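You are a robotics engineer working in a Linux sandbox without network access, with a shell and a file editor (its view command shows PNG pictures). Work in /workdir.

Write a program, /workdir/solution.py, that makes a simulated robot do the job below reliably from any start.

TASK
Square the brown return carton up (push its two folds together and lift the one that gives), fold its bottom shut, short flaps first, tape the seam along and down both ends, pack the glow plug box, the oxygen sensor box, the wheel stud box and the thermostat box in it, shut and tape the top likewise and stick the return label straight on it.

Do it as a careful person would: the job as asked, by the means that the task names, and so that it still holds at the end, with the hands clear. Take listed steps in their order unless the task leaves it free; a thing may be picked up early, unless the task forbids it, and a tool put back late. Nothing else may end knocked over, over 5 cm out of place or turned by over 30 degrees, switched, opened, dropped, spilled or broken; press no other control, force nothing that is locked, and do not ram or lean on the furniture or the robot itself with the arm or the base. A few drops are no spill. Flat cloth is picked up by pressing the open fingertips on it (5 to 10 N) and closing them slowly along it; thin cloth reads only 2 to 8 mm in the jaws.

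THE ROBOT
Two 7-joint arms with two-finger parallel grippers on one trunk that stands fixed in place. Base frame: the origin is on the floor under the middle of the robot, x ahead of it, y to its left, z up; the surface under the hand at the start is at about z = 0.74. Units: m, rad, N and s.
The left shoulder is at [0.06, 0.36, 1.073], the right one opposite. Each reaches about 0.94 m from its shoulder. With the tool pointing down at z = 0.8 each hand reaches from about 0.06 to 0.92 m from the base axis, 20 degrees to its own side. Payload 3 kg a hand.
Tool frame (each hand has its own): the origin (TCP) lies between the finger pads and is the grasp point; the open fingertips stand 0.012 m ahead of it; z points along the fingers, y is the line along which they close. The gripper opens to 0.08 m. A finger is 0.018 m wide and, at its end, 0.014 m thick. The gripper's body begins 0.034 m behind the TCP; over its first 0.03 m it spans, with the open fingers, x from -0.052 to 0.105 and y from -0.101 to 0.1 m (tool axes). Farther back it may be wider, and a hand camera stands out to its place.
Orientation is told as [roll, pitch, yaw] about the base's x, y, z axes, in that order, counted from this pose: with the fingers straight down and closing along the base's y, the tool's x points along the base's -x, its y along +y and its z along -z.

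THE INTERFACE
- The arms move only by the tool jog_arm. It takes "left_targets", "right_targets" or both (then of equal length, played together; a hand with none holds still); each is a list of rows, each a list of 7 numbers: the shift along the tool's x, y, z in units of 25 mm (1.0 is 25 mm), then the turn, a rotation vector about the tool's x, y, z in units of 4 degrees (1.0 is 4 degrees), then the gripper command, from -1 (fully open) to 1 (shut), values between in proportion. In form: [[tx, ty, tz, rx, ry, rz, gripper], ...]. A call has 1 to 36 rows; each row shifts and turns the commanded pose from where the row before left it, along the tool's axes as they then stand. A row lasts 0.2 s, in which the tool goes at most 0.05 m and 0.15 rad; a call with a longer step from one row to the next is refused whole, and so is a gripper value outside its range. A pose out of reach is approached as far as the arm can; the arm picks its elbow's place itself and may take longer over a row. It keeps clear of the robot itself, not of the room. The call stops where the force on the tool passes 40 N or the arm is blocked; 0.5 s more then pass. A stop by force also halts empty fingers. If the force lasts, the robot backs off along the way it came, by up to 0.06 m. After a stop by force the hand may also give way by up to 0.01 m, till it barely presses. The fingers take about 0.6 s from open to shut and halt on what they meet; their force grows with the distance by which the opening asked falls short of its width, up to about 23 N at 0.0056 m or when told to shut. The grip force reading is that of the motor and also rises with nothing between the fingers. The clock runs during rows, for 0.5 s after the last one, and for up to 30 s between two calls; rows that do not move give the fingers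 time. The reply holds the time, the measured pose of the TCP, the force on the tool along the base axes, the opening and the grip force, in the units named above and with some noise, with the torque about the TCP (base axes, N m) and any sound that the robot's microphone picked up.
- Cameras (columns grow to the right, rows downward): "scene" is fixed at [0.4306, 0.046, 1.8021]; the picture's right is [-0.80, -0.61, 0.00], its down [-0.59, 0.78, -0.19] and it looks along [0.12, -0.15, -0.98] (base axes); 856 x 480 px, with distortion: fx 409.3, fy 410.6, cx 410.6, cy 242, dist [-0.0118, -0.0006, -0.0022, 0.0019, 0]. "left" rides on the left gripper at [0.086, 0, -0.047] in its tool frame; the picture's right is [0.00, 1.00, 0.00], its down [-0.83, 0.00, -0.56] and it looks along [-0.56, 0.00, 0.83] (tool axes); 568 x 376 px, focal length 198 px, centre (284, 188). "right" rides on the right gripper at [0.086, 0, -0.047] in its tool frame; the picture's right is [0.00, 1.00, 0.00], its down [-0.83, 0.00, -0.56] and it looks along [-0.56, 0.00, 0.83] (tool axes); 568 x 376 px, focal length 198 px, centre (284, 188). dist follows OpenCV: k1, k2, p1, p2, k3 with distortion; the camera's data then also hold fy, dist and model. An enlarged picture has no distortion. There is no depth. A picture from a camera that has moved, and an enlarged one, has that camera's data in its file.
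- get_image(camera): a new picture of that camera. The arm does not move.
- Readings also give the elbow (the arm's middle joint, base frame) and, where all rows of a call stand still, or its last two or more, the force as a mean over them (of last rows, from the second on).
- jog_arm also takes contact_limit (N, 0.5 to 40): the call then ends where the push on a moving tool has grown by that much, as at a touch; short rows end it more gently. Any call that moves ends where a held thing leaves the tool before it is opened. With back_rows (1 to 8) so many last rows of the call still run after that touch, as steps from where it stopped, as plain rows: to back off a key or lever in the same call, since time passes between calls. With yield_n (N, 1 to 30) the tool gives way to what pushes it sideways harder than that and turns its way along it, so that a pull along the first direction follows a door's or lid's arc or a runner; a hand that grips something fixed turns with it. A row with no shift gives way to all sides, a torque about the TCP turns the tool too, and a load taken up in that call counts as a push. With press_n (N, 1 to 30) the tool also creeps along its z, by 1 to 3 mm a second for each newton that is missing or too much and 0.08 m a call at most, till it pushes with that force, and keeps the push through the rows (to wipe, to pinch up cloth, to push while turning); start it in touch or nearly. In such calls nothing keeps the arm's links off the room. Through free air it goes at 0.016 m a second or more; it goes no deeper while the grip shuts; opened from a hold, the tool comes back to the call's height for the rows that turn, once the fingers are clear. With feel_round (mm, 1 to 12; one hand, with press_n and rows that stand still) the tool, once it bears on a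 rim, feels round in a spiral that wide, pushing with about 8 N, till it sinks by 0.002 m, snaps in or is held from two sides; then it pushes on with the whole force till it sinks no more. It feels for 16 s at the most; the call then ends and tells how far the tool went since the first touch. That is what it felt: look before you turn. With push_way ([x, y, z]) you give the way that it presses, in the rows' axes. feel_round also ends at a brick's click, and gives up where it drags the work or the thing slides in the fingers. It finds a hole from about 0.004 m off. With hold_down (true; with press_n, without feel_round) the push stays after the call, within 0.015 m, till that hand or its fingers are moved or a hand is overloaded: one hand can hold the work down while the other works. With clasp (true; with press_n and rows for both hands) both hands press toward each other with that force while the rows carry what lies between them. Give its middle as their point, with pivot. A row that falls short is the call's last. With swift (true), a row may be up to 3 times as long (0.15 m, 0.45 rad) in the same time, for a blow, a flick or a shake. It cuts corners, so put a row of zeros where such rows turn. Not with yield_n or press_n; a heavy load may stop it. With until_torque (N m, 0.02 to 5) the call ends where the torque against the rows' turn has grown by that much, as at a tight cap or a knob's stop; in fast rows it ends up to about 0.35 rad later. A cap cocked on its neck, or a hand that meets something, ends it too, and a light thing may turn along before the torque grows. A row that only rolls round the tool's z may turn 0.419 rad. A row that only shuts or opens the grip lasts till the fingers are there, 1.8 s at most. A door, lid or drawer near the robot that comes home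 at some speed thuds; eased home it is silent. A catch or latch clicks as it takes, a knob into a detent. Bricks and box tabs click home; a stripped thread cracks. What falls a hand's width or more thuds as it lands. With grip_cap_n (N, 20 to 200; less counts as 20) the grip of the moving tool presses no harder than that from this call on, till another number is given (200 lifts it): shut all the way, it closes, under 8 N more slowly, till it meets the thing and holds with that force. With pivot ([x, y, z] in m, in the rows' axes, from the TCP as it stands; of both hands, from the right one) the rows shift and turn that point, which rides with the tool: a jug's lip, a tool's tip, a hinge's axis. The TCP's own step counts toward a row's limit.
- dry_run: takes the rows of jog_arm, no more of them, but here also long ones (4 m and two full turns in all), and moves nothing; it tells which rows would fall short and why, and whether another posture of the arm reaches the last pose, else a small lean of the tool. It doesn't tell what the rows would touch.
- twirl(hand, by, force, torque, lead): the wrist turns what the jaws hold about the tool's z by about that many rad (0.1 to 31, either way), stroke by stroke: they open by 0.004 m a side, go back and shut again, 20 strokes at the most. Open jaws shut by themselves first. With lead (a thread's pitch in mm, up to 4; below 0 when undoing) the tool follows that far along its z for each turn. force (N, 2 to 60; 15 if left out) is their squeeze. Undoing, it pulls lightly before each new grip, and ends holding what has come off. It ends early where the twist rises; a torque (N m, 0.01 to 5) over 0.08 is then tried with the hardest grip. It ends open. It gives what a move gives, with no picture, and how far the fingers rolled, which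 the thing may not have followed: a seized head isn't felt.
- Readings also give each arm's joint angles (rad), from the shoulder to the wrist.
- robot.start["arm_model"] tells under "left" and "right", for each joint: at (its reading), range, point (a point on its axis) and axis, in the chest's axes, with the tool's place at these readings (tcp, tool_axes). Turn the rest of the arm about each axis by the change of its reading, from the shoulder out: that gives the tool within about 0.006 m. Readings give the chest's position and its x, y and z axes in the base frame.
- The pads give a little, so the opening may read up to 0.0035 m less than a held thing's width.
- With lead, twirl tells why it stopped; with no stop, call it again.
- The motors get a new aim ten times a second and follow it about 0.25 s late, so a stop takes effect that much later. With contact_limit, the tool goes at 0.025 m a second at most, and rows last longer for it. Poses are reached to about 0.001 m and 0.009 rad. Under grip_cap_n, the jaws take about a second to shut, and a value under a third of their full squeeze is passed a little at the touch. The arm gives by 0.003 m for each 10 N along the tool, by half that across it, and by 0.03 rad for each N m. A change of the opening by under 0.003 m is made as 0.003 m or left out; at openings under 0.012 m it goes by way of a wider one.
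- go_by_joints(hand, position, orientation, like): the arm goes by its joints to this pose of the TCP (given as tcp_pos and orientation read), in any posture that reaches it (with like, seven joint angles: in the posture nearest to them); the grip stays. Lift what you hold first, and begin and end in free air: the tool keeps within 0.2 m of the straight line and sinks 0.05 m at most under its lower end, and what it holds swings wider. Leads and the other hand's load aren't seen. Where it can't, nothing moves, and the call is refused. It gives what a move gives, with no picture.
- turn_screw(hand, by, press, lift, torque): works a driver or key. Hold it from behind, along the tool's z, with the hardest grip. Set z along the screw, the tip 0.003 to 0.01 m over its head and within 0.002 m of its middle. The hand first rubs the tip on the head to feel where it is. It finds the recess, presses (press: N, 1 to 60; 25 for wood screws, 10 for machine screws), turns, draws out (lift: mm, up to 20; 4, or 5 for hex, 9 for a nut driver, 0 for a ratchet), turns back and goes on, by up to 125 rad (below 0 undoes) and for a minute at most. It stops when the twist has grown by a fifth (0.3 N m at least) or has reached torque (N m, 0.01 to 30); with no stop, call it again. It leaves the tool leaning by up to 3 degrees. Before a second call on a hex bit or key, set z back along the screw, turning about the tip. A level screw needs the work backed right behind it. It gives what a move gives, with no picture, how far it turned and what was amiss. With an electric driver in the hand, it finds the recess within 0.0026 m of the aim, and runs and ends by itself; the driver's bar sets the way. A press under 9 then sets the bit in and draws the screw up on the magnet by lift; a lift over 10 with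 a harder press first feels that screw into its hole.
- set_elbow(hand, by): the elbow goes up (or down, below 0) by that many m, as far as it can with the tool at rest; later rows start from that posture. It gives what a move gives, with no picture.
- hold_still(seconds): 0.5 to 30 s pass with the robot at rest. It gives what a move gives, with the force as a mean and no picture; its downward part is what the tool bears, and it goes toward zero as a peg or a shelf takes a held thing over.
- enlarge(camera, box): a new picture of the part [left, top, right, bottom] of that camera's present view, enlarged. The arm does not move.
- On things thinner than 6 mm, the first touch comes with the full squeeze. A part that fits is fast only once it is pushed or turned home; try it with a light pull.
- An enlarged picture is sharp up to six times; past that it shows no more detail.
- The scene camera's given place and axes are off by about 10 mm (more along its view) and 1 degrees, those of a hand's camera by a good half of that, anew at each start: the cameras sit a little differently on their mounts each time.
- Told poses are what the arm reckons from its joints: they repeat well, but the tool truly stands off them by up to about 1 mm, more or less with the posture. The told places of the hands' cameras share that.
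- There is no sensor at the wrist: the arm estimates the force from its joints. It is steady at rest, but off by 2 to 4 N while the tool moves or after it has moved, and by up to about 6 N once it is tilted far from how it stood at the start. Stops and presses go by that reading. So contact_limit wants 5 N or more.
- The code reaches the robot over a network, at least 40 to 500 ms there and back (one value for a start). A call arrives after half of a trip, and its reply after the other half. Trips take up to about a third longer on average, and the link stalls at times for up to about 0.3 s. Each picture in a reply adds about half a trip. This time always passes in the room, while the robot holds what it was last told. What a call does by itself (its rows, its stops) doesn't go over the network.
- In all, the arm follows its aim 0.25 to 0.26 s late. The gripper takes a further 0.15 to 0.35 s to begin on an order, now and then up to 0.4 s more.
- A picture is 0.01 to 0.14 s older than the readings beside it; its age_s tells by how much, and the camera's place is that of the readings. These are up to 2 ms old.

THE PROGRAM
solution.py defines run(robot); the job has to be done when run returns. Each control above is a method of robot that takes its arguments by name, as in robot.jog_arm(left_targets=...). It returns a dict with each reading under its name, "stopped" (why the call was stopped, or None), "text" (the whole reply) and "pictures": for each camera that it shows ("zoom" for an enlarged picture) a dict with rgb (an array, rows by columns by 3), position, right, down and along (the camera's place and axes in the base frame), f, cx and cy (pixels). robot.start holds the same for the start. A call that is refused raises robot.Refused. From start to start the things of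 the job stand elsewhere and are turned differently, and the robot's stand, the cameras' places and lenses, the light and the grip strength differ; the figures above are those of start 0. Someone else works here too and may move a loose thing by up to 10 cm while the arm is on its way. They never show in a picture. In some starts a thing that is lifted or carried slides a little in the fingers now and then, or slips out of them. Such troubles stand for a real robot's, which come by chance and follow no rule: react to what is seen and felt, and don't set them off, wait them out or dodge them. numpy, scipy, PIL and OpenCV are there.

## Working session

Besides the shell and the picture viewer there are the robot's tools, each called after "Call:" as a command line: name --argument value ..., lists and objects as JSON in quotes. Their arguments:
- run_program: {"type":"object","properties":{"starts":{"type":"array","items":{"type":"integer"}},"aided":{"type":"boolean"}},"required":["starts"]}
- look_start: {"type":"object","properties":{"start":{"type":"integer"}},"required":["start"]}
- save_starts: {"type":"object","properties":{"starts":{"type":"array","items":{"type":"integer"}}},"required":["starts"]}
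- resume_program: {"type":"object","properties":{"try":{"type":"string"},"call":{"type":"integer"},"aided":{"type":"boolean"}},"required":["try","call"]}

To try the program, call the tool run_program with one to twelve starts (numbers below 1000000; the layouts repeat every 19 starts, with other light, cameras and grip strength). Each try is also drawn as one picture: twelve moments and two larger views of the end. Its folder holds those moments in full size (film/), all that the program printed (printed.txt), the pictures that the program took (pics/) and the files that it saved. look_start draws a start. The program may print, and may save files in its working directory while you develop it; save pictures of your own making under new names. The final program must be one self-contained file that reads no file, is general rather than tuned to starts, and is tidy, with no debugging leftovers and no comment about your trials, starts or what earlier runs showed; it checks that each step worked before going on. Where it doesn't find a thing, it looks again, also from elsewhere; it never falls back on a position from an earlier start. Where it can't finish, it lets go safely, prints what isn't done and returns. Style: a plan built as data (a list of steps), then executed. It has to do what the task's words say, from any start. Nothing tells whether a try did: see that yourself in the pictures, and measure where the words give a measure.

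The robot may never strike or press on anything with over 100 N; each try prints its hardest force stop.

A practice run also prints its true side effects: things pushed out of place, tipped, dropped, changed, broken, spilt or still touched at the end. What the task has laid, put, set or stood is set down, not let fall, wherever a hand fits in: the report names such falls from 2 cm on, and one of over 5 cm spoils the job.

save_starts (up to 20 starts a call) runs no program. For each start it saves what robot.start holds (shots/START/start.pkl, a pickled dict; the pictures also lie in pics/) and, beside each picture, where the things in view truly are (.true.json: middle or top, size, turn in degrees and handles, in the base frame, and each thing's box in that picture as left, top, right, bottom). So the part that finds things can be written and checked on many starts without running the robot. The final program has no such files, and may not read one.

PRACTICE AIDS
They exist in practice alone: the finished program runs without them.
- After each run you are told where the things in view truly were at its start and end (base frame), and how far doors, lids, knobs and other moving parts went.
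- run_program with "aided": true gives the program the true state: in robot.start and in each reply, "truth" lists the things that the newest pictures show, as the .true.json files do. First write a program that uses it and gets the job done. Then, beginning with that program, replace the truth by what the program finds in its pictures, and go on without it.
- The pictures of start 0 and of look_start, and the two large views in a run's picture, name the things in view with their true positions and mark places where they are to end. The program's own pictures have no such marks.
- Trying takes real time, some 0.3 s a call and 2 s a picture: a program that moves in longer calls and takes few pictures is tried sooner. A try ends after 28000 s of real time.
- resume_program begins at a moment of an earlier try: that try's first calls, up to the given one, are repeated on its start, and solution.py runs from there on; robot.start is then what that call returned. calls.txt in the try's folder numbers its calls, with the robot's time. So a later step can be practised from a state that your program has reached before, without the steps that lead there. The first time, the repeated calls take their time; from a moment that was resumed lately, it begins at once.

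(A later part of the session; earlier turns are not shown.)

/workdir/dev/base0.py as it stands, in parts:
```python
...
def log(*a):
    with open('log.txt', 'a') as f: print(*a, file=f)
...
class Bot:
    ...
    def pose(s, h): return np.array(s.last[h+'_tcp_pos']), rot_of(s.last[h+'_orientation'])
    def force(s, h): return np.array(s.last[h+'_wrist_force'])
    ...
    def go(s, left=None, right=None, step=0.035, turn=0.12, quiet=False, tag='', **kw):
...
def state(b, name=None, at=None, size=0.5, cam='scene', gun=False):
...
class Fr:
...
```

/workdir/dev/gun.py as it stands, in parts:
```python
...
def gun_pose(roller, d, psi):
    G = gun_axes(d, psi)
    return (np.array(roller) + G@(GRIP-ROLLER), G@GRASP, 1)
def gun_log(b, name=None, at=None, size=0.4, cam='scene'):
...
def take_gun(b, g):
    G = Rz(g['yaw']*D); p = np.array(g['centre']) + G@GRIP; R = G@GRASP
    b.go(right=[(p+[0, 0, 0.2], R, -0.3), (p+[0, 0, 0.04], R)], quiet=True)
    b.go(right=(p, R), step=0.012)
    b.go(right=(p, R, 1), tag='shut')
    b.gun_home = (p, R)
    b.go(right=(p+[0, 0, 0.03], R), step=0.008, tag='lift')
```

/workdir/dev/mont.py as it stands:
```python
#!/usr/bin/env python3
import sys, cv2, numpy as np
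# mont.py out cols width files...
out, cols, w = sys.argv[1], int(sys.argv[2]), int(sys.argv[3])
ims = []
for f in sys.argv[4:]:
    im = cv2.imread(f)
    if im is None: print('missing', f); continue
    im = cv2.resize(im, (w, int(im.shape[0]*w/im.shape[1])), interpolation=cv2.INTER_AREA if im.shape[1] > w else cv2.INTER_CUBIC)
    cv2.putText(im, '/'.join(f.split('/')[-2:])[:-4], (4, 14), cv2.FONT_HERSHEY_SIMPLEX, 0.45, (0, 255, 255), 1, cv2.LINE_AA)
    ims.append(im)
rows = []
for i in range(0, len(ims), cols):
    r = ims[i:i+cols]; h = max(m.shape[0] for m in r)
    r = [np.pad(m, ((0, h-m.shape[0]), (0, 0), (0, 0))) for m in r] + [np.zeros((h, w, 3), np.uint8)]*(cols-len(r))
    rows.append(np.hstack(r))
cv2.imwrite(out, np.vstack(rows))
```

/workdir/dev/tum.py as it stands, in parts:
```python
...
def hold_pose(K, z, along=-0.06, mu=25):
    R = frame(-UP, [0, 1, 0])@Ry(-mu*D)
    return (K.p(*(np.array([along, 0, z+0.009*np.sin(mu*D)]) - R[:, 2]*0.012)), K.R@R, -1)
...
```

View /workdir/view/a.png

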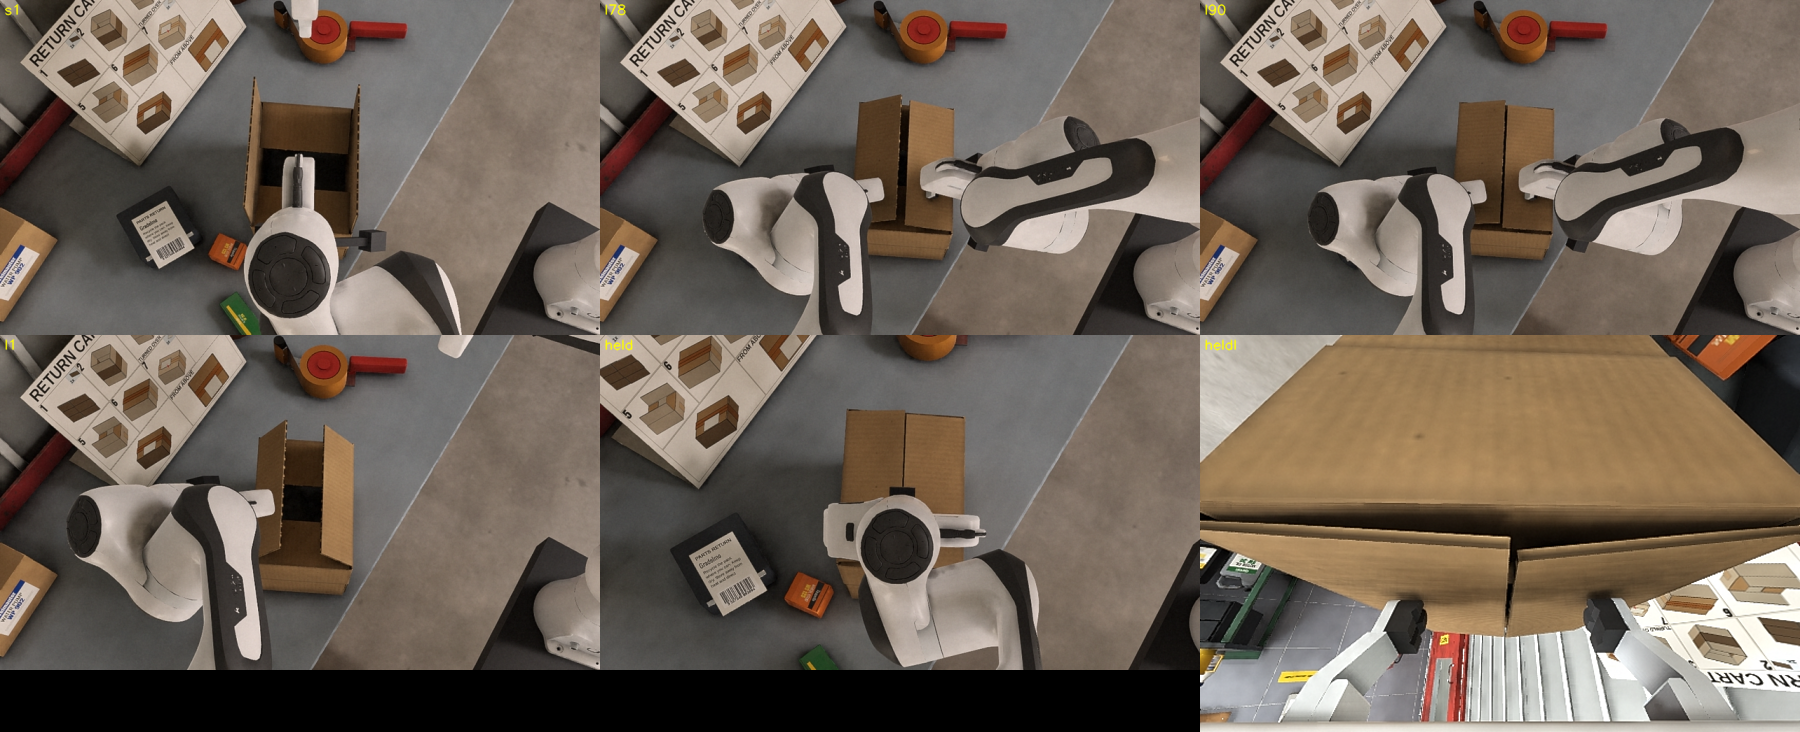

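```bash
cd /workdir; python3 -c "
import pickle
p,t=pickle.load(open('runs/022_start12/l1.pkl','rb'))
for x in t:
    if 'gun' in x['name'] or 'inside' in x['name']: print(x)
"; tail -8 runs/022_start12/calls.txt; cat dev/e2.py; ls runs/015_start0
```

```text
{'name': 'brown return carton inside', 'top': [0.606, -0.217, 0.921], 'size': [0.228, 0.158], 'yaw': -60.0}
97 182.2 s get_image
98 183.1 s jog_arm
99 183.2 s get_image
100 184.0 s jog_arm
101 184.1 s get_image
102 184.2 s enlarge
103 184.4 s get_image
104 184.6 s get_image
def run(robot):
    b = Bot(robot)
    T = things(robot.start)
    take_gun(b, T['red tape gun'])
    gun_log(b, 'a0', b.pose('right')[0]+[0.08, 0, 0])
    p, R = b.gun_home
    b.go(right=(p+[0, 0, 0.28], R), step=0.025); gun_log(b)
    b.call('hold_still', seconds=2); gun_log(b)
    d = [-1, 0, 0]
    b.go(right=gun_pose([0.68, -0.36, 0.86], d, 0), turn=0.1, tag='use'); gun_log(b, 'a1', [0.68, -0.36, 0.95], 0.5)
    b.call('hold_still', seconds=1)
    b.go(left=view_pose([0.68, -0.36, 0.9], [0, -1, -0.3], 0.3, [1, 0, 0]))
    gun_log(b, 'a2', cam='left')
    Rl = Rz(-90*D)@rot_of([0, -15*D, 0])
    b.go(left=[([0.62, -0.17, 0.85], Rl, -1), ([0.62, -0.17, 0.775], Rl)])
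    b.go(left=([0.62, -0.17, 0.755], Rl), contact_limit=8, tag='hold')
    b.go(left=(b.cmd['left'][0]-[0, 0, 0.004], Rl), step=0.002, tag='hold')
    b.go(right=gun_pose([0.68, -0.36, 0.785], d, 0), step=0.02, tag='near')
    for z in (0.770, 0.767, 0.765, 0.763, 0.761):
        b.go(right=gun_pose([0.68, -0.36, z], d, 0), step=0.003, tag=f'z{z}')
        b.call('hold_still', seconds=0.5)
        if b.force('right')[2] > 4: break
    gun_log(b, 'a3', [0.64, -0.36, 0.79], 0.2, cam='left')
    for x in (0.66, 0.62, 0.55):
        b.go(right=gun_pose([x, -0.36, z], d, 0), step=0.01, tag=f'x{x}')
        gun_log(b, f'x{x}', [0.62, -0.36, 0.79], 0.2, cam='left')
    gun_log(b, 'a4', [0.62, -0.36, 0.76], 0.4)
    b.go(right=gun_pose([0.53, -0.36, z+0.03], d, 0), step=0.01, tag='up')
    gun_log(b, 'a5', [0.58, -0.36, 0.79], 0.2, cam='left')
    for psi in (-15, -30, -45):
        b.go(right=gun_pose([0.53, -0.36, z+0.03], d, psi), turn=0.05, step=0.01, tag=f'psi{psi}')
        gun_log(b, f'p{psi}', [0.58, -0.36, 0.79], 0.2, cam='left')
    b.go(right=gun_pose([0.52, -0.36, z+0.10], d, -45), step=0.01, tag='up')
    gun_log(b, 'a6', [0.58, -0.36, 0.79], 0.25, cam='left')
    gun_log(b, 'a7', [0.62, -0.36, 0.76], 0.4)
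a0.pkl
a0.png
a1.pkl
a1.png
a2.pkl
a2.png
a3.pkl
a3.png
a4.pkl
a4.png
a5.pkl
a5.png
a6.pkl
a6.png
a7.pkl
a7.png
calls.txt
film
film.png
log.txt
p-15.pkl
p-15.png
p-30.pkl
p-30.png
p-45.pkl
p-45.png
pics
printed.txt
solution.py
x0.55.pkl
x0.55.png
x0.62.pkl
x0.62.png
x0.66.pkl
x0.66.png
```

```bash
cd /workdir; python3 -c "
import pickle,json,glob
for f in glob.glob('shots/12/pics/*.true.json'):
    for x in json.load(open(f)):
        if 'gun' in x['name']: print(f,x)
import os
for f in glob.glob('runs/02[02]_start12/*.pkl'):
    p,t=pickle.load(open(f,'rb'))
    for x in t:
        if 'gun' in x['name']: print(f,x)
"; cd runs/015_start0; /workdir/dev/mont.py /workdir/view/a.png 3 600 a2.png a3.png x0.55.png a5.png p-30.png a4.png
```

```text
Traceback (most recent call last):
  File "<string>", line 5, in <module>
    if 'gun' in x['name']: print(f,x)
                ~^^^^^^^^
TypeError: string indices must be integers, not 'str'
```

View /workdir/view/a.png

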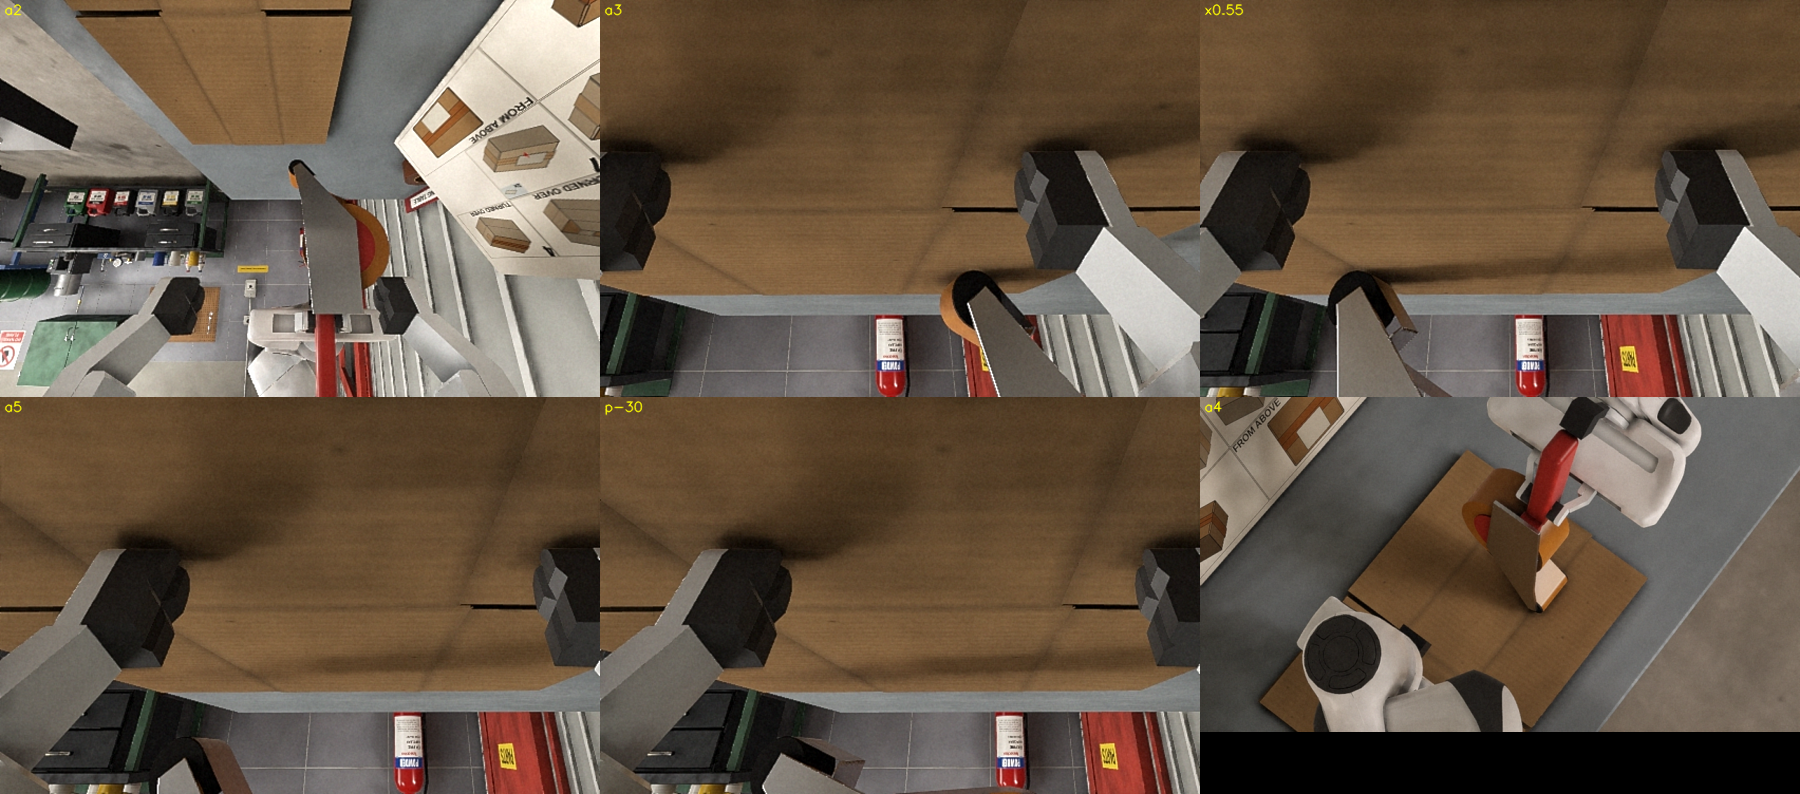

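```bash
cd /workdir; python3 -c "
import pickle,json,glob
for f in glob.glob('shots/12/pics/*.true.json'):
    J=json.load(open(f))
    print(J.keys())
    for k,v in J.items():
        if isinstance(v,list):
            for x in v:
                if 'gun' in str(x): print(f,x)
import os
for f in glob.glob('runs/*_start12/*.pkl'):
    p,t=pickle.load(open(f,'rb'))
    for x in t:
        if 'gun' in x['name']: print(f,x)
" | cut -c1-400 | tail -8
```

```text
runs/009_start12/e1.pkl {'name': 'red tape gun', 'centre': [0.75, -0.6, 0.769], 'size': [0.307, 0.125, 0.058], 'yaw': 29.0, 'tilt': 0, 'foot_top_z': [0.74, 0.798], 'handles': [[0.676, -0.66, 0.769]]}
runs/009_start12/s12.pkl {'name': 'red tape gun', 'centre': [0.75, -0.6, 0.769], 'size': [0.307, 0.125, 0.058], 'yaw': 29.0, 'tilt': 0, 'foot_top_z': [0.74, 0.798], 'handles': [[0.676, -0.66, 0.769]]}
runs/009_start12/s8.pkl {'name': 'red tape gun', 'centre': [0.75, -0.6, 0.769], 'size': [0.307, 0.125, 0.058], 'yaw': 29.0, 'tilt': 0, 'foot_top_z': [0.74, 0.798], 'handles': [[0.676, -0.66, 0.769]]}
runs/009_start12/s3.pkl {'name': 'red tape gun', 'centre': [0.75, -0.6, 0.769], 'size': [0.307, 0.125, 0.058], 'yaw': 29.0, 'tilt': 0, 'foot_top_z': [0.74, 0.798], 'handles': [[0.676, -0.66, 0.769]]}
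runs/009_start12/e0.pkl {'name': 'red tape gun', 'centre': [0.75, -0.6, 0.769], 'size': [0.307, 0.125, 0.058], 'yaw': 29.0, 'tilt': 0, 'foot_top_z': [0.74, 0.798], 'handles': [[0.676, -0.66, 0.769]]}
runs/009_start12/s4.pkl {'name': 'red tape gun', 'centre': [0.75, -0.6, 0.769], 'size': [0.307, 0.125, 0.058], 'yaw': 29.0, 'tilt': 0, 'foot_top_z': [0.74, 0.798], 'handles': [[0.676, -0.66, 0.769]]}
runs/009_start12/s2.pkl {'name': 'red tape gun', 'centre': [0.75, -0.6, 0.769], 'size': [0.307, 0.125, 0.058], 'yaw': 29.0, 'tilt': 0, 'foot_top_z': [0.74, 0.798], 'handles': [[0.676, -0.66, 0.769]]}
runs/009_start12/s16.pkl {'name': 'red tape gun', 'centre': [0.75, -0.6, 0.769], 'size': [0.307, 0.125, 0.058], 'yaw': 29.0, 'tilt': 0, 'foot_top_z': [0.74, 0.798], 'handles': [[0.676, -0.66, 0.769]]}
```

```bash
cd /workdir/dev; cat > e8.py <<'EOF'
GUN12 = {'centre': [0.75, -0.6, 0.769], 'yaw': 29.0}
def run(robot):
    b = Bot(robot)
    K = Fr([0.609, -0.220], -60*D); z0 = 0.1865; at = K.p(0.03, 0, z0)
    b.cmd['left'] = hold_pose(K, z0-0.003)[:2]
    b.go(left=hold_pose(K, z0-0.007), step=0.004, tag='hold'); state(b)
    take_gun(b, GUN12)
    p, R = b.gun_home
    b.go(right=(p+[0, 0, 0.30], R), step=0.025)
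    d = -K.R[:, 0]
    G = lambda x, z, psi=0: gun_pose(K.p(x, 0, z), d, psi)
    b.go(right=G(0.22, 0.20), turn=0.1, tag='use'); gun_log(b, 'a1', at, 0.6)
    b.go(right=G(0.16, z0-0.05), step=0.02, tag='near')
    log('RESUME', b.n)
    for x in (0.142, 0.138, 0.136, 0.134, 0.132, 0.130):
        b.go(right=G(x, z0-0.05), step=0.003, tag=f'x{x}')
        if b.force('right')@K.R[:, 0] > 5: break
    gun_log(b, 'a2', at, 0.4)
    b.go(right=G(x, z0+0.002), step=0.008, tag='upwall'); gun_log(b, 'a3', at, 0.4)
    rr = x-0.124
    b.go(right=[G(0.124+rr*np.cos(t*D), z0+0.002+rr*np.sin(t*D)) for t in (30, 60, 90)], step=0.005, tag='corner')
    z = z0+0.002+rr
    b.go(right=G(0.08, z), step=0.008, tag='top'); gun_log(b, 'a4', at, 0.4)
    b.go(right=G(0.03, z), step=0.008, tag='top'); gun_log(b, 'a5', at, 0.4)
    log('RESUME', b.n)
    b.go(right=G(0.03, z+0.03), step=0.008, tag='lift'); gun_log(b, 'a6', at, 0.4)
EOF
cat base0.py sq.py tum.py fold.py gun.py e8.py > ../solution.py
```

```text
(no output)
```

Call:
resume_program --try "022_start12" --call 100 --aided true

```text
start 12: the program ran to its end; ended at 219 s after 27 calls; force stops 0; side effects: pr carton back bottom is still touched; pr carton front bottom is still touched; picture: runs/023_start12/film.png
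truly, at the start (base frame, m): brown return carton middle [0.596, -0.26, 0.742], turned -98.0 degrees; glow plug box middle [0.579, 0.056, 0.754], turned -21.0 degrees; brown return carton inside top [0.552, -0.253, 0.828], turned -98.0 degrees; oxygen sensor box middle [0.533, 0.187, 0.762], turned 28.0 degrees; wheel stud box middle [0.679, -0.04, 0.76], turned 98.0 degrees; thermostat box middle [0.667, 0.234, 0.765], turned -20.0 degrees; return label middle [0.792, 0.004, 0.815], turned -116.0 degrees; brown return carton left wall middle [0.601, -0.225, 0.749], turned to 2.0 degrees (shut 90.0, open 0.0); brown return carton left bottom flap middle [0.512, -0.212, 0.749], turned to 0.0 degrees (shut 90.0, open 0.0); brown return carton front bottom flap middle [0.503, -0.246, 0.742], turned to 0.0 degrees (shut 90.0, open 0.0); brown return carton back wall middle [0.571, -0.428, 0.752], turned to 178.0 degrees (shut 90.0, open 0.0); brown return carton back bottom flap middle [0.479, -0.414, 0.752], turned to 0.0 degrees (shut 90.0, open 0.0); brown return carton left top flap middle [0.69, -0.238, 0.749], turned to 0.0 degrees (shut 90.0, open 0.0); brown return carton front top flap middle [0.689, -0.274, 0.742], turned to 0.0 degrees (shut 90.0, open 0.0); brown return carton back top flap middle [0.664, -0.442, 0.752], turned to 0.0 degrees (shut 90.0, open 0.0); label feeder middle [0.815, -0.007, 0.777], turned -116.0 degrees
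truly, at the end (base frame, m): brown return carton middle [0.532, -0.26, 0.876], turned -60.0 degrees; glow plug box middle [0.579, 0.056, 0.754], turned -21.0 degrees; brown return carton inside top [0.607, -0.217, 0.921], turned -60.0 degrees; oxygen sensor box middle [0.533, 0.187, 0.762], turned 28.0 degrees; wheel stud box middle [0.679, -0.04, 0.76], turned 98.0 degrees; thermostat box middle [0.667, 0.234, 0.765], turned -20.0 degrees; return label middle [0.792, 0.004, 0.815], turned -116.0 degrees; brown return carton left bottom flap middle [0.568, -0.152, 0.92], turned to 94.9 degrees (shut 90.0, open 0.0); brown return carton front bottom flap middle [0.569, -0.238, 0.931], turned to 84.6 degrees (shut 90.0, open 0.0); brown return carton back bottom flap middle [0.648, -0.201, 0.931], turned to 84.6 degrees (shut 90.0, open 0.0); brown return carton left wall middle [0.548, -0.114, 0.876], turned to 87.7 degrees (shut 90.0, open 0.0); brown return carton back wall middle [0.686, -0.179, 0.876], turned to 92.3 degrees (shut 90.0, open 0.0); brown return carton right bottom flap middle [0.649, -0.288, 0.917], turned to 98.6 degrees (shut 90.0, open 0.0); brown return carton left top flap middle [0.548, -0.114, 0.787], turned to 0.0 degrees (shut 90.0, open 0.0); brown return carton front top flap middle [0.532, -0.259, 0.783], turned to 1.0 degrees (shut 90.0, open 0.0); brown return carton back top flap middle [0.685, -0.18, 0.783], turned to 0.8 degrees (shut 90.0, open 0.0)
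truly, parts that move: brown return carton left wall turns from 90 (shut) to 0 (open) degrees: 2 at the start, 2 to 87.7 on the way, 87.7 at the end; brown return carton left bottom flap turns from 90 (shut) to 0 (open) degrees: 0 at the start, 0 to 102.4 on the way, 94.9 at the end; brown return carton front bottom flap turns from 90 (shut) to 0 (open) degrees: 0 at the start, -1.4 to 90.4 on the way, 84.6 at the end; brown return carton back wall turns from 90 (shut) to 0 (open) degrees: 178 at the start, 92.3 to 178 on the way, 92.3 at the end; brown return carton back bottom flap turns from 90 (shut) to 0 (open) degrees: 0 at the start, -1.3 to 90.4 on the way, 84.6 at the end; brown return carton left top flap turns from 90 (shut) to 0 (open) degrees: 0 at the start, 0 to 0 on the way, 0 at the end; brown return carton front top flap turns from 90 (shut) to 0 (open) degrees: 0 at the start, 0 to 1.8 on the way, 1 at the end; brown return carton back top flap turns from 90 (shut) to 0 (open) degrees: 0 at the start, -0.2 to 1.1 on the way, 0.8 at the end
```

```bash
cd /workdir; ./dev/L | cut -c1-300 ; ./dev/M 3 600 a1 a2 a3 a4 a5 a6
```

```text
#1 hold l e=[-0.2,-0.3,8.2] a=0.3 F=[0.4,-1.3,13.6] gap=0.0779
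#2   S None bbf=89.9 btf=1 bw=92.3 fbf=90.4 ftf=0.8 lbf=94.9 ltf=0 lw=87.7 rbf=98.6 root=[0.532,-0.26,0.876] yaw=-60.0 tilt=90
#4  r e=[0.6,-0.4,1.2] a=0.4 F=[0.2,2.2,0.6] gap=0.052
#5 shut r e=[0.5,0.0,0.7] a=0.4 F=[0.2,-0.7,0.3] gap=0.0221
#6 lift r e=[1.1,-0.3,0.4] a=0.5 F=[0.5,2.2,-0.4] gap=0.0218
#7  r e=[1.1,0.1,-207.8] a=0.4 F=[-1.3,2.7,-1.5] gap=0.0
   ! stopped in row 3 (right hand): the held thing left the tool; the commanded pose is now the measured one
#8 use r e=[-0.1,0.1,-0.6] a=0.2 F=[-1.1,4.4,-2.4] gap=0.0
#10   S a1 bbf=84.6 btf=0.8 bw=92.3 fbf=84.6 ftf=1.1 lbf=94.9 ltf=0 lw=87.7 rbf=98.6 root=[0.532,-0.26,0.876] yaw=-60.0 tilt=90
#11 near r e=[0.2,0.2,0.6] a=0.2 F=[0.1,3.9,-3.7] gap=0.0
RESUME 11
#12 x0.142 r e=[0.0,0.2,-0.3] a=0.2 F=[-0.9,3.5,-3.4] gap=0.0
#13 x0.138 r e=[-0.3,-0.4,0.5] a=0.2 F=[-1.8,4.2,-5.0] gap=0.0
#14 x0.136 r e=[0.4,0.3,-0.2] a=0.2 F=[-1.0,4.3,-4.9] gap=0.0
#15 x0.134 r e=[0.0,0.1,-0.1] a=0.2 F=[-1.2,4.3,-4.1] gap=0.0
#16 x0.132 r e=[-0.1,-0.2,0.4] a=0.2 F=[-0.9,4.4,-3.5] gap=0.0
#17 x0.13 r e=[-0.2,-0.5,0.4] a=0.2 F=[-1.2,3.0,-2.3] gap=0.0
#18   S a2 bbf=84.6 bw=92.3 fbf=84.6 ftf=1.1 lbf=94.9 ltf=0 lw=87.7 rbf=98.6 root=[0.532,-0.26,0.876] yaw=-60.0 tilt=90 rw=87.7
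#19 upwall r e=[0.3,0.4,0.3] a=0.2 F=[0.7,4.4,-5.0] gap=0.0
#20   S a3 bbf=84.6 btf=0.8 bw=92.3 fbf=84.6 ftf=1.1 lbf=94.9 ltf=0 lw=87.7 rbf=98.6 root=[0.532,-0.26,0.876] yaw=-60.0 tilt=90
#21 corner r e=[0.0,-0.3,0.4] a=0.2 F=[-0.7,2.9,-2.1] gap=0.0
#22 top r e=[0.5,-0.8,0.0] a=0.2 F=[-0.5,3.6,-2.6] gap=0.0
#23   S a4 bbf=84.6 btf=0.8 bw=92.3 fbf=84.6 ftf=1 lbf=94.9 ltf=0 lw=87.7 rbf=98.6 root=[0.532,-0.26,0.876] yaw=-60.0 tilt=90
#24 top r e=[0.7,-0.6,0.4] a=0.2 F=[-1.8,3.3,-4.1] gap=0.0
#25   S a5 bbf=84.6 btf=0.8 bw=92.3 fbf=84.6 ftf=1 lbf=94.9 ltf=0 lw=87.7 rbf=98.6 root=[0.532,-0.26,0.876] yaw=-60.0 tilt=90
RESUME 25
#26 lift r e=[0.3,-1.0,-0.2] a=0.3 F=[-1.5,3.1,-2.7] gap=0.0
#27   S a6 bbf=84.6 btf=0.8 bw=92.3 fbf=84.6 ftf=1 lbf=94.9 ltf=0 lw=87.7 rbf=98.6 root=[0.532,-0.26,0.876] yaw=-60.0 tilt=90
```

View /workdir/view/a.png

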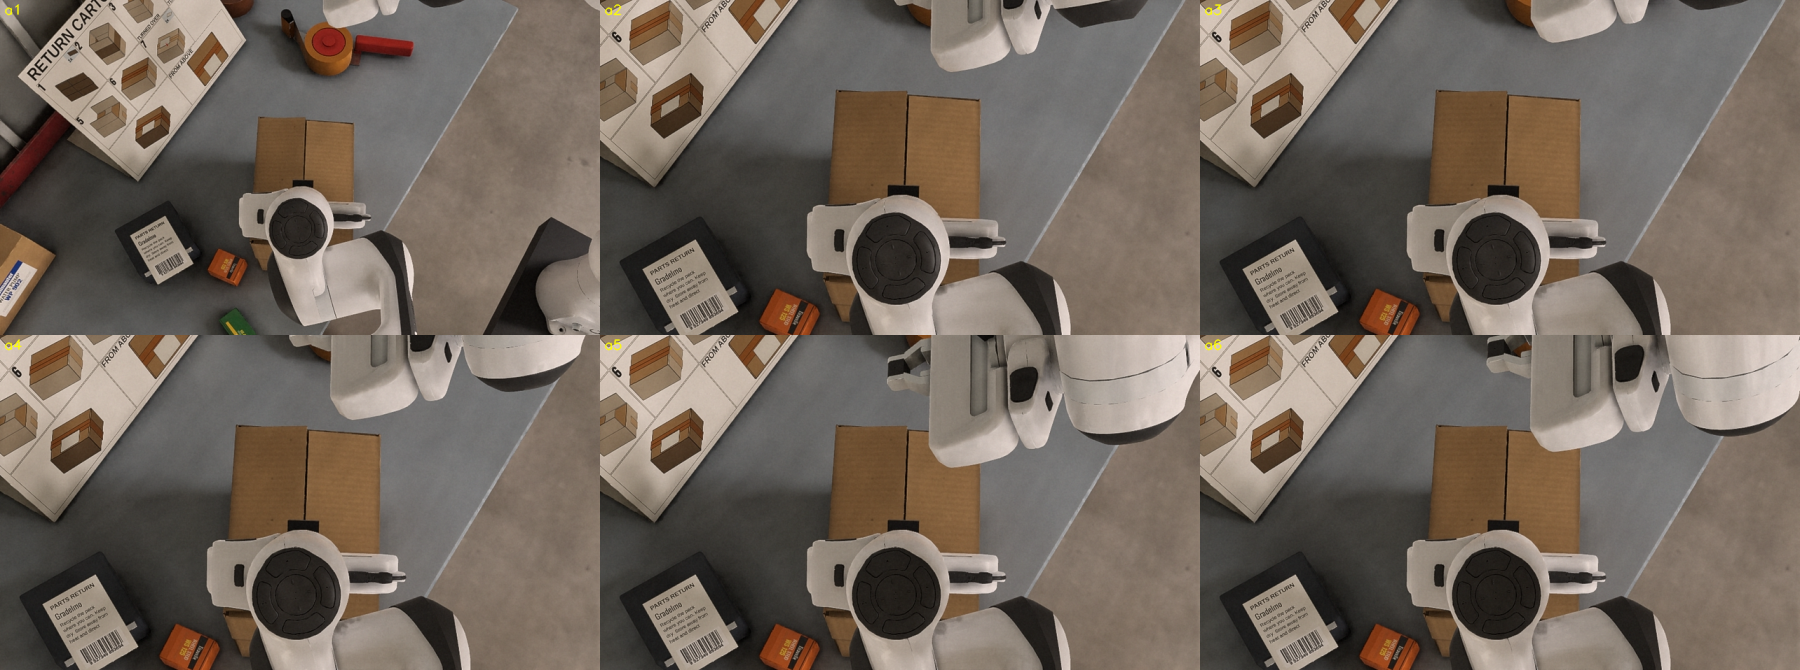

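```bash
cd /workdir/dev; ./L -v | sed -n 3,7p | cut -c1-400; grep -h "shut\|lift" ../runs/015_start0/log.txt | cut -c1-400; python3 - <<'EOF'
import re
s=open('e8.py').read()
s=s.replace("""    take_gun(b, GUN12)
    p, R = b.gun_home
    b.go(right=(p+[0, 0, 0.30], R), step=0.025)
""","""    g = GUN12
    for k in range(4):
        take_gun(b, g)
        p, R = b.gun_home
        gun_log(b, f'g{k}', p, 0.5)
        b.go(right=(p+[0, 0, 0.30], R), step=0.025)
        if b.last['right_finger_gap'] > 0.01: break
        b.go(right=(p+[0, 0, 0.15], R, -1))
        g = gun_log(b, f'h{k}', cam='right').get('red tape gun', g); log(g)
        b.cmd['left'] = b.pose('left'); b.go(left=hold_pose(K, z0-0.007), step=0.004, tag='hold'); state(b)
""")
open('e8.py','w').write(s)
EOF
cat base0.py sq.py tum.py fold.py gun.py e8.py > ../solution.py
```

```text
#4  r e=[0.6,-0.4,1.2] a=0.4 F=[0.2,2.2,0.6] gap=0.052 @@ t=190.5 p=[0.7151,-0.6395,0.7682] o=[-0.2,-19.7,29.3] T=[-0.2,0.26,0.15] gf=0.0 q=[-0.79,0.92,0.4,1.65,-0.03,0.44,-1.05]
#5 shut r e=[0.5,0.0,0.7] a=0.4 F=[0.2,-0.7,0.3] gap=0.0221 @@ t=192.3 p=[0.715,-0.6391,0.7677] o=[-0.1,-19.8,29.3] T=[0.01,0.1,-0.15] gf=21.8 q=[-0.79,0.92,0.4,1.65,-0.03,0.44,-1.06]
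#6 lift r e=[1.1,-0.3,0.4] a=0.5 F=[0.5,2.2,-0.4] gap=0.0218 @@ t=193.7 p=[0.7156,-0.6394,0.7974] o=[-0.3,-20.1,29.5] T=[-0.23,0.01,0.14] gf=21.9 q=[-0.81,0.86,0.42,1.68,-0.02,0.47,-1.05]
#7  r e=[1.1,0.1,-207.8] a=0.4 F=[-1.3,2.7,-1.5] gap=0.0 @@ t=195.4 p=[0.7156,-0.639,0.8592] o=[-0.1,-20.1,29.4] T=[-0.28,-0.07,0.01] gf=17.1 q=[-0.83,0.74,0.44,1.71,0.0,0.55,-1.04]
   ! stopped in row 3 (right hand): the held thing left the tool; the commanded pose is now the measured one
#3 shut r e=[-0.1,0.2,0.6] a=0.3 F=[-0.7,-0.3,1.4] gap=0.022 @@ t=7.2 p=[0.5646,-0.6091,0.7676] o=[0.0,-19.7,4.9] T=[-0.05,-0.02,-0.07] gf=23.4 q=[-0.48,0.59,0.11,2.2,1.06,0.11,-1.53]
#4 lift r e=[0.1,-0.0,-0.4] a=0.2 F=[-1.1,-1.1,-3.2] gap=0.022 @@ t=9.1 p=[0.5648,-0.6093,0.7966] o=[-0.1,-19.8,4.9] T=[0.03,0.28,-0.12] gf=22.5 q=[-0.43,0.5,0.04,2.24,0.99,0.16,-1.44]
```

Call:
resume_program --try "022_start12" --call 100 --aided true

```text
start 12: the program ran to its end; ended at 221 s after 28 calls; force stops 0; side effects: pr carton back bottom is still touched; pr carton front bottom is still touched; pr gun is still touched; picture: runs/024_start12/film.png
truly, at the start (base frame, m): brown return carton middle [0.596, -0.26, 0.742], turned -98.0 degrees; glow plug box middle [0.579, 0.056, 0.754], turned -21.0 degrees; brown return carton inside top [0.552, -0.253, 0.828], turned -98.0 degrees; oxygen sensor box middle [0.533, 0.187, 0.762], turned 28.0 degrees; wheel stud box middle [0.679, -0.04, 0.76], turned 98.0 degrees; thermostat box middle [0.667, 0.234, 0.765], turned -20.0 degrees; return label middle [0.792, 0.004, 0.815], turned -116.0 degrees; brown return carton left wall middle [0.601, -0.225, 0.749], turned to 2.0 degrees (shut 90.0, open 0.0); brown return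 carton left bottom flap middle [0.512, -0.212, 0.749], turned to 0.0 degrees (shut 90.0, open 0.0); brown return carton front bottom flap middle [0.503, -0.246, 0.742], turned to 0.0 degrees (shut 90.0, open 0.0); brown return carton back wall middle [0.571, -0.428, 0.752], turned to 178.0 degrees (shut 90.0, open 0.0); brown return carton back bottom flap middle [0.479, -0.414, 0.752], turned to 0.0 degrees (shut 90.0, open 0.0); brown return carton left top flap middle [0.69, -0.238, 0.749], turned to 0.0 degrees (shut 90.0, open 0.0); brown return carton front top flap middle [0.689, -0.274, 0.742], turned to 0.0 degrees (shut 90.0, open 0.0); brown return carton back top flap middle [0.664, -0.442, 0.752], turned to 0.0 degrees (shut 90.0, open 0.0); label feeder middle [0.815, -0.007, 0.777], turned -116.0 degrees
truly, at the end (base frame, m): brown return carton middle [0.531, -0.26, 0.876], turned -60.0 degrees; glow plug box middle [0.579, 0.056, 0.754], turned -21.0 degrees; oxygen sensor box middle [0.533, 0.187, 0.762], turned 28.0 degrees; wheel stud box middle [0.679, -0.04, 0.76], turned 98.0 degrees; thermostat box middle [0.667, 0.234, 0.765], turned -20.0 degrees; return label middle [0.792, 0.004, 0.815], turned -116.0 degrees; brown return carton left bottom flap middle [0.568, -0.152, 0.92], turned to 94.9 degrees (shut 90.0, open 0.0); brown return carton front bottom flap middle [0.569, -0.238, 0.927], turned to 90.4 degrees (shut 90.0, open 0.0); brown return carton back bottom flap middle [0.648, -0.201, 0.927], turned to 90.5 degrees (shut 90.0, open 0.0); red tape gun middle [0.648, -0.291, 1.101], turned -155.0 degrees; brown return carton left wall middle [0.548, -0.114, 0.876], turned to 87.8 degrees (shut 90.0, open 0.0); brown return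 carton back wall middle [0.685, -0.179, 0.876], turned to 92.2 degrees (shut 90.0, open 0.0); brown return carton right bottom flap middle [0.649, -0.288, 0.917], turned to 98.6 degrees (shut 90.0, open 0.0); brown return carton left top flap middle [0.548, -0.114, 0.787], turned to 0.0 degrees (shut 90.0, open 0.0); brown return carton back top flap middle [0.685, -0.179, 0.783], turned to 0.5 degrees (shut 90.0, open 0.0); brown return carton right wall middle [0.669, -0.325, 0.876], turned to 87.8 degrees (shut 90.0, open 0.0)
truly, parts that move: brown return carton left wall turns from 90 (shut) to 0 (open) degrees: 2 at the start, 2 to 87.8 on the way, 87.8 at the end; brown return carton left bottom flap turns from 90 (shut) to 0 (open) degrees: 0 at the start, 0 to 94.9 on the way, 94.9 at the end; brown return carton front bottom flap turns from 90 (shut) to 0 (open) degrees: 0 at the start, 0 to 90.4 on the way, 90.4 at the end; brown return carton back wall turns from 90 (shut) to 0 (open) degrees: 178 at the start, 92.2 to 178 on the way, 92.2 at the end; brown return carton back bottom flap turns from 90 (shut) to 0 (open) degrees: 0 at the start, 0 to 90.5 on the way, 90.5 at the end; brown return carton left top flap turns from 90 (shut) to 0 (open) degrees: 0 at the start, 0 to 0 on the way, 0 at the end; brown return carton front top flap turns from 90 (shut) to 0 (open) degrees: 0 at the start, 0 to 1.3 on the way, 1.3 at the end; brown return carton back top flap turns from 90 (shut) to 0 (open) degrees: 0 at the start, 0 to 0.5 on the way, 0.5 at the end
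```

```bash
cd /workdir; ./dev/L | cut -c1-300 ; ./dev/M 3 600 a1 a2 a3 a4 a5 a6
```

```text
#1 hold l e=[-0.2,-0.3,8.2] a=0.3 F=[0.4,-1.3,13.6] gap=0.0779
#2   S None bbf=89.9 bw=92.3 fbf=90.4 ftf=0.8 lbf=94.9 ltf=0 lw=87.7 rbf=98.6 root=[0.532,-0.26,0.876] yaw=-60.0 tilt=90 rw=87.7
#4  r e=[0.6,-0.4,1.2] a=0.4 F=[0.2,2.2,0.6] gap=0.052
#5 shut r e=[0.5,0.0,0.7] a=0.4 F=[0.2,-0.7,0.3] gap=0.0221
#6 lift r e=[0.3,-0.1,-0.8] a=0.3 F=[-0.3,1.9,-6.5] gap=0.0221
#8   S g0 bbf=90.3 bw=92.3 fbf=90.4 ftf=1.2 lbf=94.9 ltf=0 lw=87.7 rbf=98.6 root=[0.531,-0.26,0.876] yaw=-60.0 tilt=90
      gun in tool: centre [-48.0, 16.0, 16.0] handle [39.0, -0.0, -16.0] foot [0.768, 0.828]
#9  r e=[0.5,-0.6,0.1] a=0.4 F=[-0.6,2.0,-5.3] gap=0.0221
#10 use r e=[0.1,-0.4,0.5] a=0.2 F=[-1.9,4.6,-8.8] gap=0.0221
#11   S a1 bbf=90.4 bw=92.3 fbf=90.4 ftf=1.2 lbf=94.9 ltf=0 lw=87.7 rbf=98.6 root=[0.531,-0.26,0.876] yaw=-60.0 tilt=90
      gun in tool: centre [-46.0, 17.0, 17.0] handle [42.0, -0.0, -16.0] foot [0.929, 1.237]
#12 near r e=[0.1,-0.0,0.2] a=0.2 F=[-1.2,2.3,-6.5] gap=0.0221
RESUME 12
#13 x0.142 r e=[-0.3,-0.4,0.8] a=0.0 F=[-1.0,4.0,-7.4] gap=0.0221
#14 x0.138 r e=[-0.3,-0.4,0.6] a=0.0 F=[1.0,3.5,-5.9] gap=0.0221
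#15 x0.136 r e=[-0.2,-0.8,1.4] a=0.0 F=[-0.1,3.4,-7.4] gap=0.0221
#16 x0.134 r e=[-0.2,-0.4,1.2] a=0.3 F=[0.7,3.8,-6.2] gap=0.0221
#17 x0.132 r e=[0.0,-1.2,0.8] a=0.7 F=[-0.1,2.5,-7.3] gap=0.0221
#18 x0.13 r e=[0.3,-1.9,1.1] a=1.0 F=[0.6,2.0,-8.2] gap=0.0221
#19   S a2 bbf=90.4 bw=92.3 fbf=90.4 ftf=1.2 lbf=94.9 ltf=0 lw=87.7 rbf=98.6 root=[0.531,-0.26,0.876] yaw=-60.0 tilt=90
      gun in tool: centre [-46.0, 17.0, 17.0] handle [41.0, -0.0, -15.0] foot [0.866, 1.175]
#20 upwall r e=[0.0,-0.6,1.6] a=0.4 F=[-1.3,1.5,-7.0] gap=0.0221
#21   S a3 bbf=90.4 bw=92.3 fbf=90.4 ftf=1.2 lbf=94.9 ltf=0 lw=87.7 rbf=98.6 root=[0.531,-0.26,0.876] yaw=-60.0 tilt=90
      gun in tool: centre [-47.0, 18.0, 17.0] handle [41.0, -0.0, -15.0] foot [0.918, 1.227]
#22 corner r e=[0.3,-1.6,1.8] a=0.5 F=[0.0,2.5,-5.2] gap=0.0221
#23 top r e=[1.0,-3.2,2.6] a=1.5 F=[0.7,-0.9,-4.7] gap=0.0265
   ! heard: rip
#24   S a4 bbf=90.5 bw=92.3 fbf=90.4 ftf=1.3 lbf=94.9 ltf=0 lw=87.7 rbf=98.6 root=[0.531,-0.26,0.876] yaw=-60.0 tilt=90
      gun in tool: centre [-44.0, 28.0, 16.0] handle [39.0, -9.0, -13.0] foot [0.918, 1.248]
#25 top r e=[0.4,-1.0,6.8] a=1.4 F=[0.5,2.1,7.5] gap=0.0309
#26   S a5 bbf=90.5 bw=92.2 fbf=90.4 ftf=1.3 lbf=94.9 ltf=0 lw=87.8 rbf=98.6 root=[0.531,-0.26,0.876] yaw=-60.0 tilt=90
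      gun in tool: centre [-41.0, 35.0, 13.0] handle [36.0, -16.0, -11.0] foot [0.923, 1.258]
RESUME 26
#27 lift r e=[0.0,-0.8,0.9] a=0.3 F=[-0.5,3.6,-7.3] gap=0.0221
   ! heard: rip
#28   S a6 bbf=90.5 bw=92.2 fbf=90.4 ftf=1.3 lbf=94.9 ltf=0 lw=87.8 rbf=98.6 root=[0.531,-0.26,0.876] yaw=-60.0 tilt=90
      gun in tool: centre [-54.0, 17.0, 16.0] handle [35.0, 0.0, -12.0] foot [0.946, 1.256]
```

View /workdir/view/a.png

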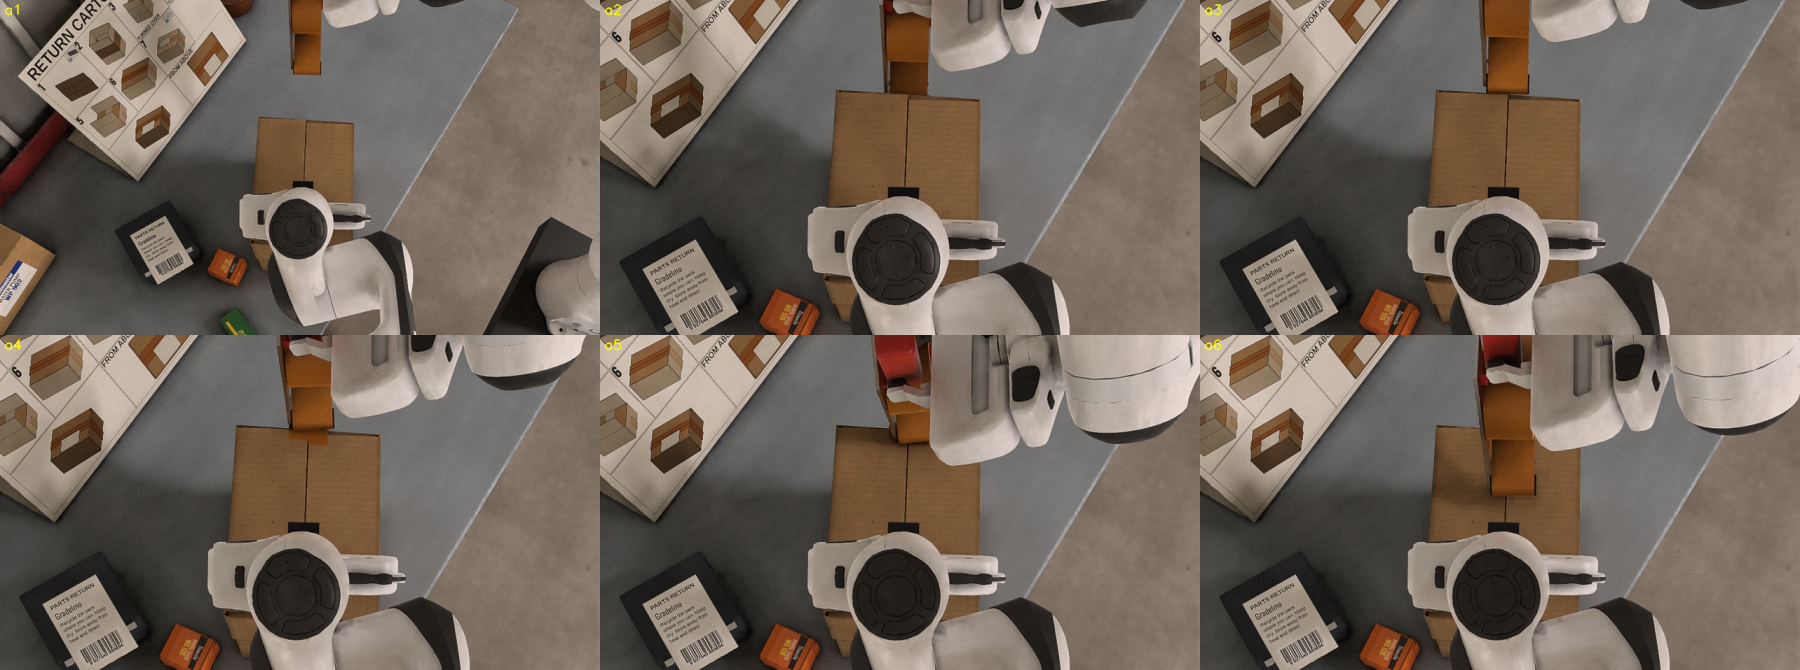

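```bash
cd /workdir; python3 -c "
import cv2,numpy as np
ims=[cv2.imread(f'runs/024_start12/{n}.png') for n in ('a2','a3','a4','a5','a6')]
print(ims[0].shape)
H,W=ims[0].shape[:2]
c=[cv2.resize(i[0:int(H*0.55),int(W*0.36):int(W*0.66)],None,fx=1.4*856/W,fy=1.4*856/W,interpolation=cv2.INTER_CUBIC) for i in ims]
cv2.imwrite('view/a.png',np.hstack(c))
"; ls runs/024_start12/film; cat runs/024_start12/printed.txt
```

```text
(479, 856, 3)
00_183s.png
01_183s.png
02_185s.png
03_185s.png
04_194s.png
05_194s.png
06_206s.png
07_206s.png
08_217s.png
09_217s.png
10_221s.png
11_221s.png
```

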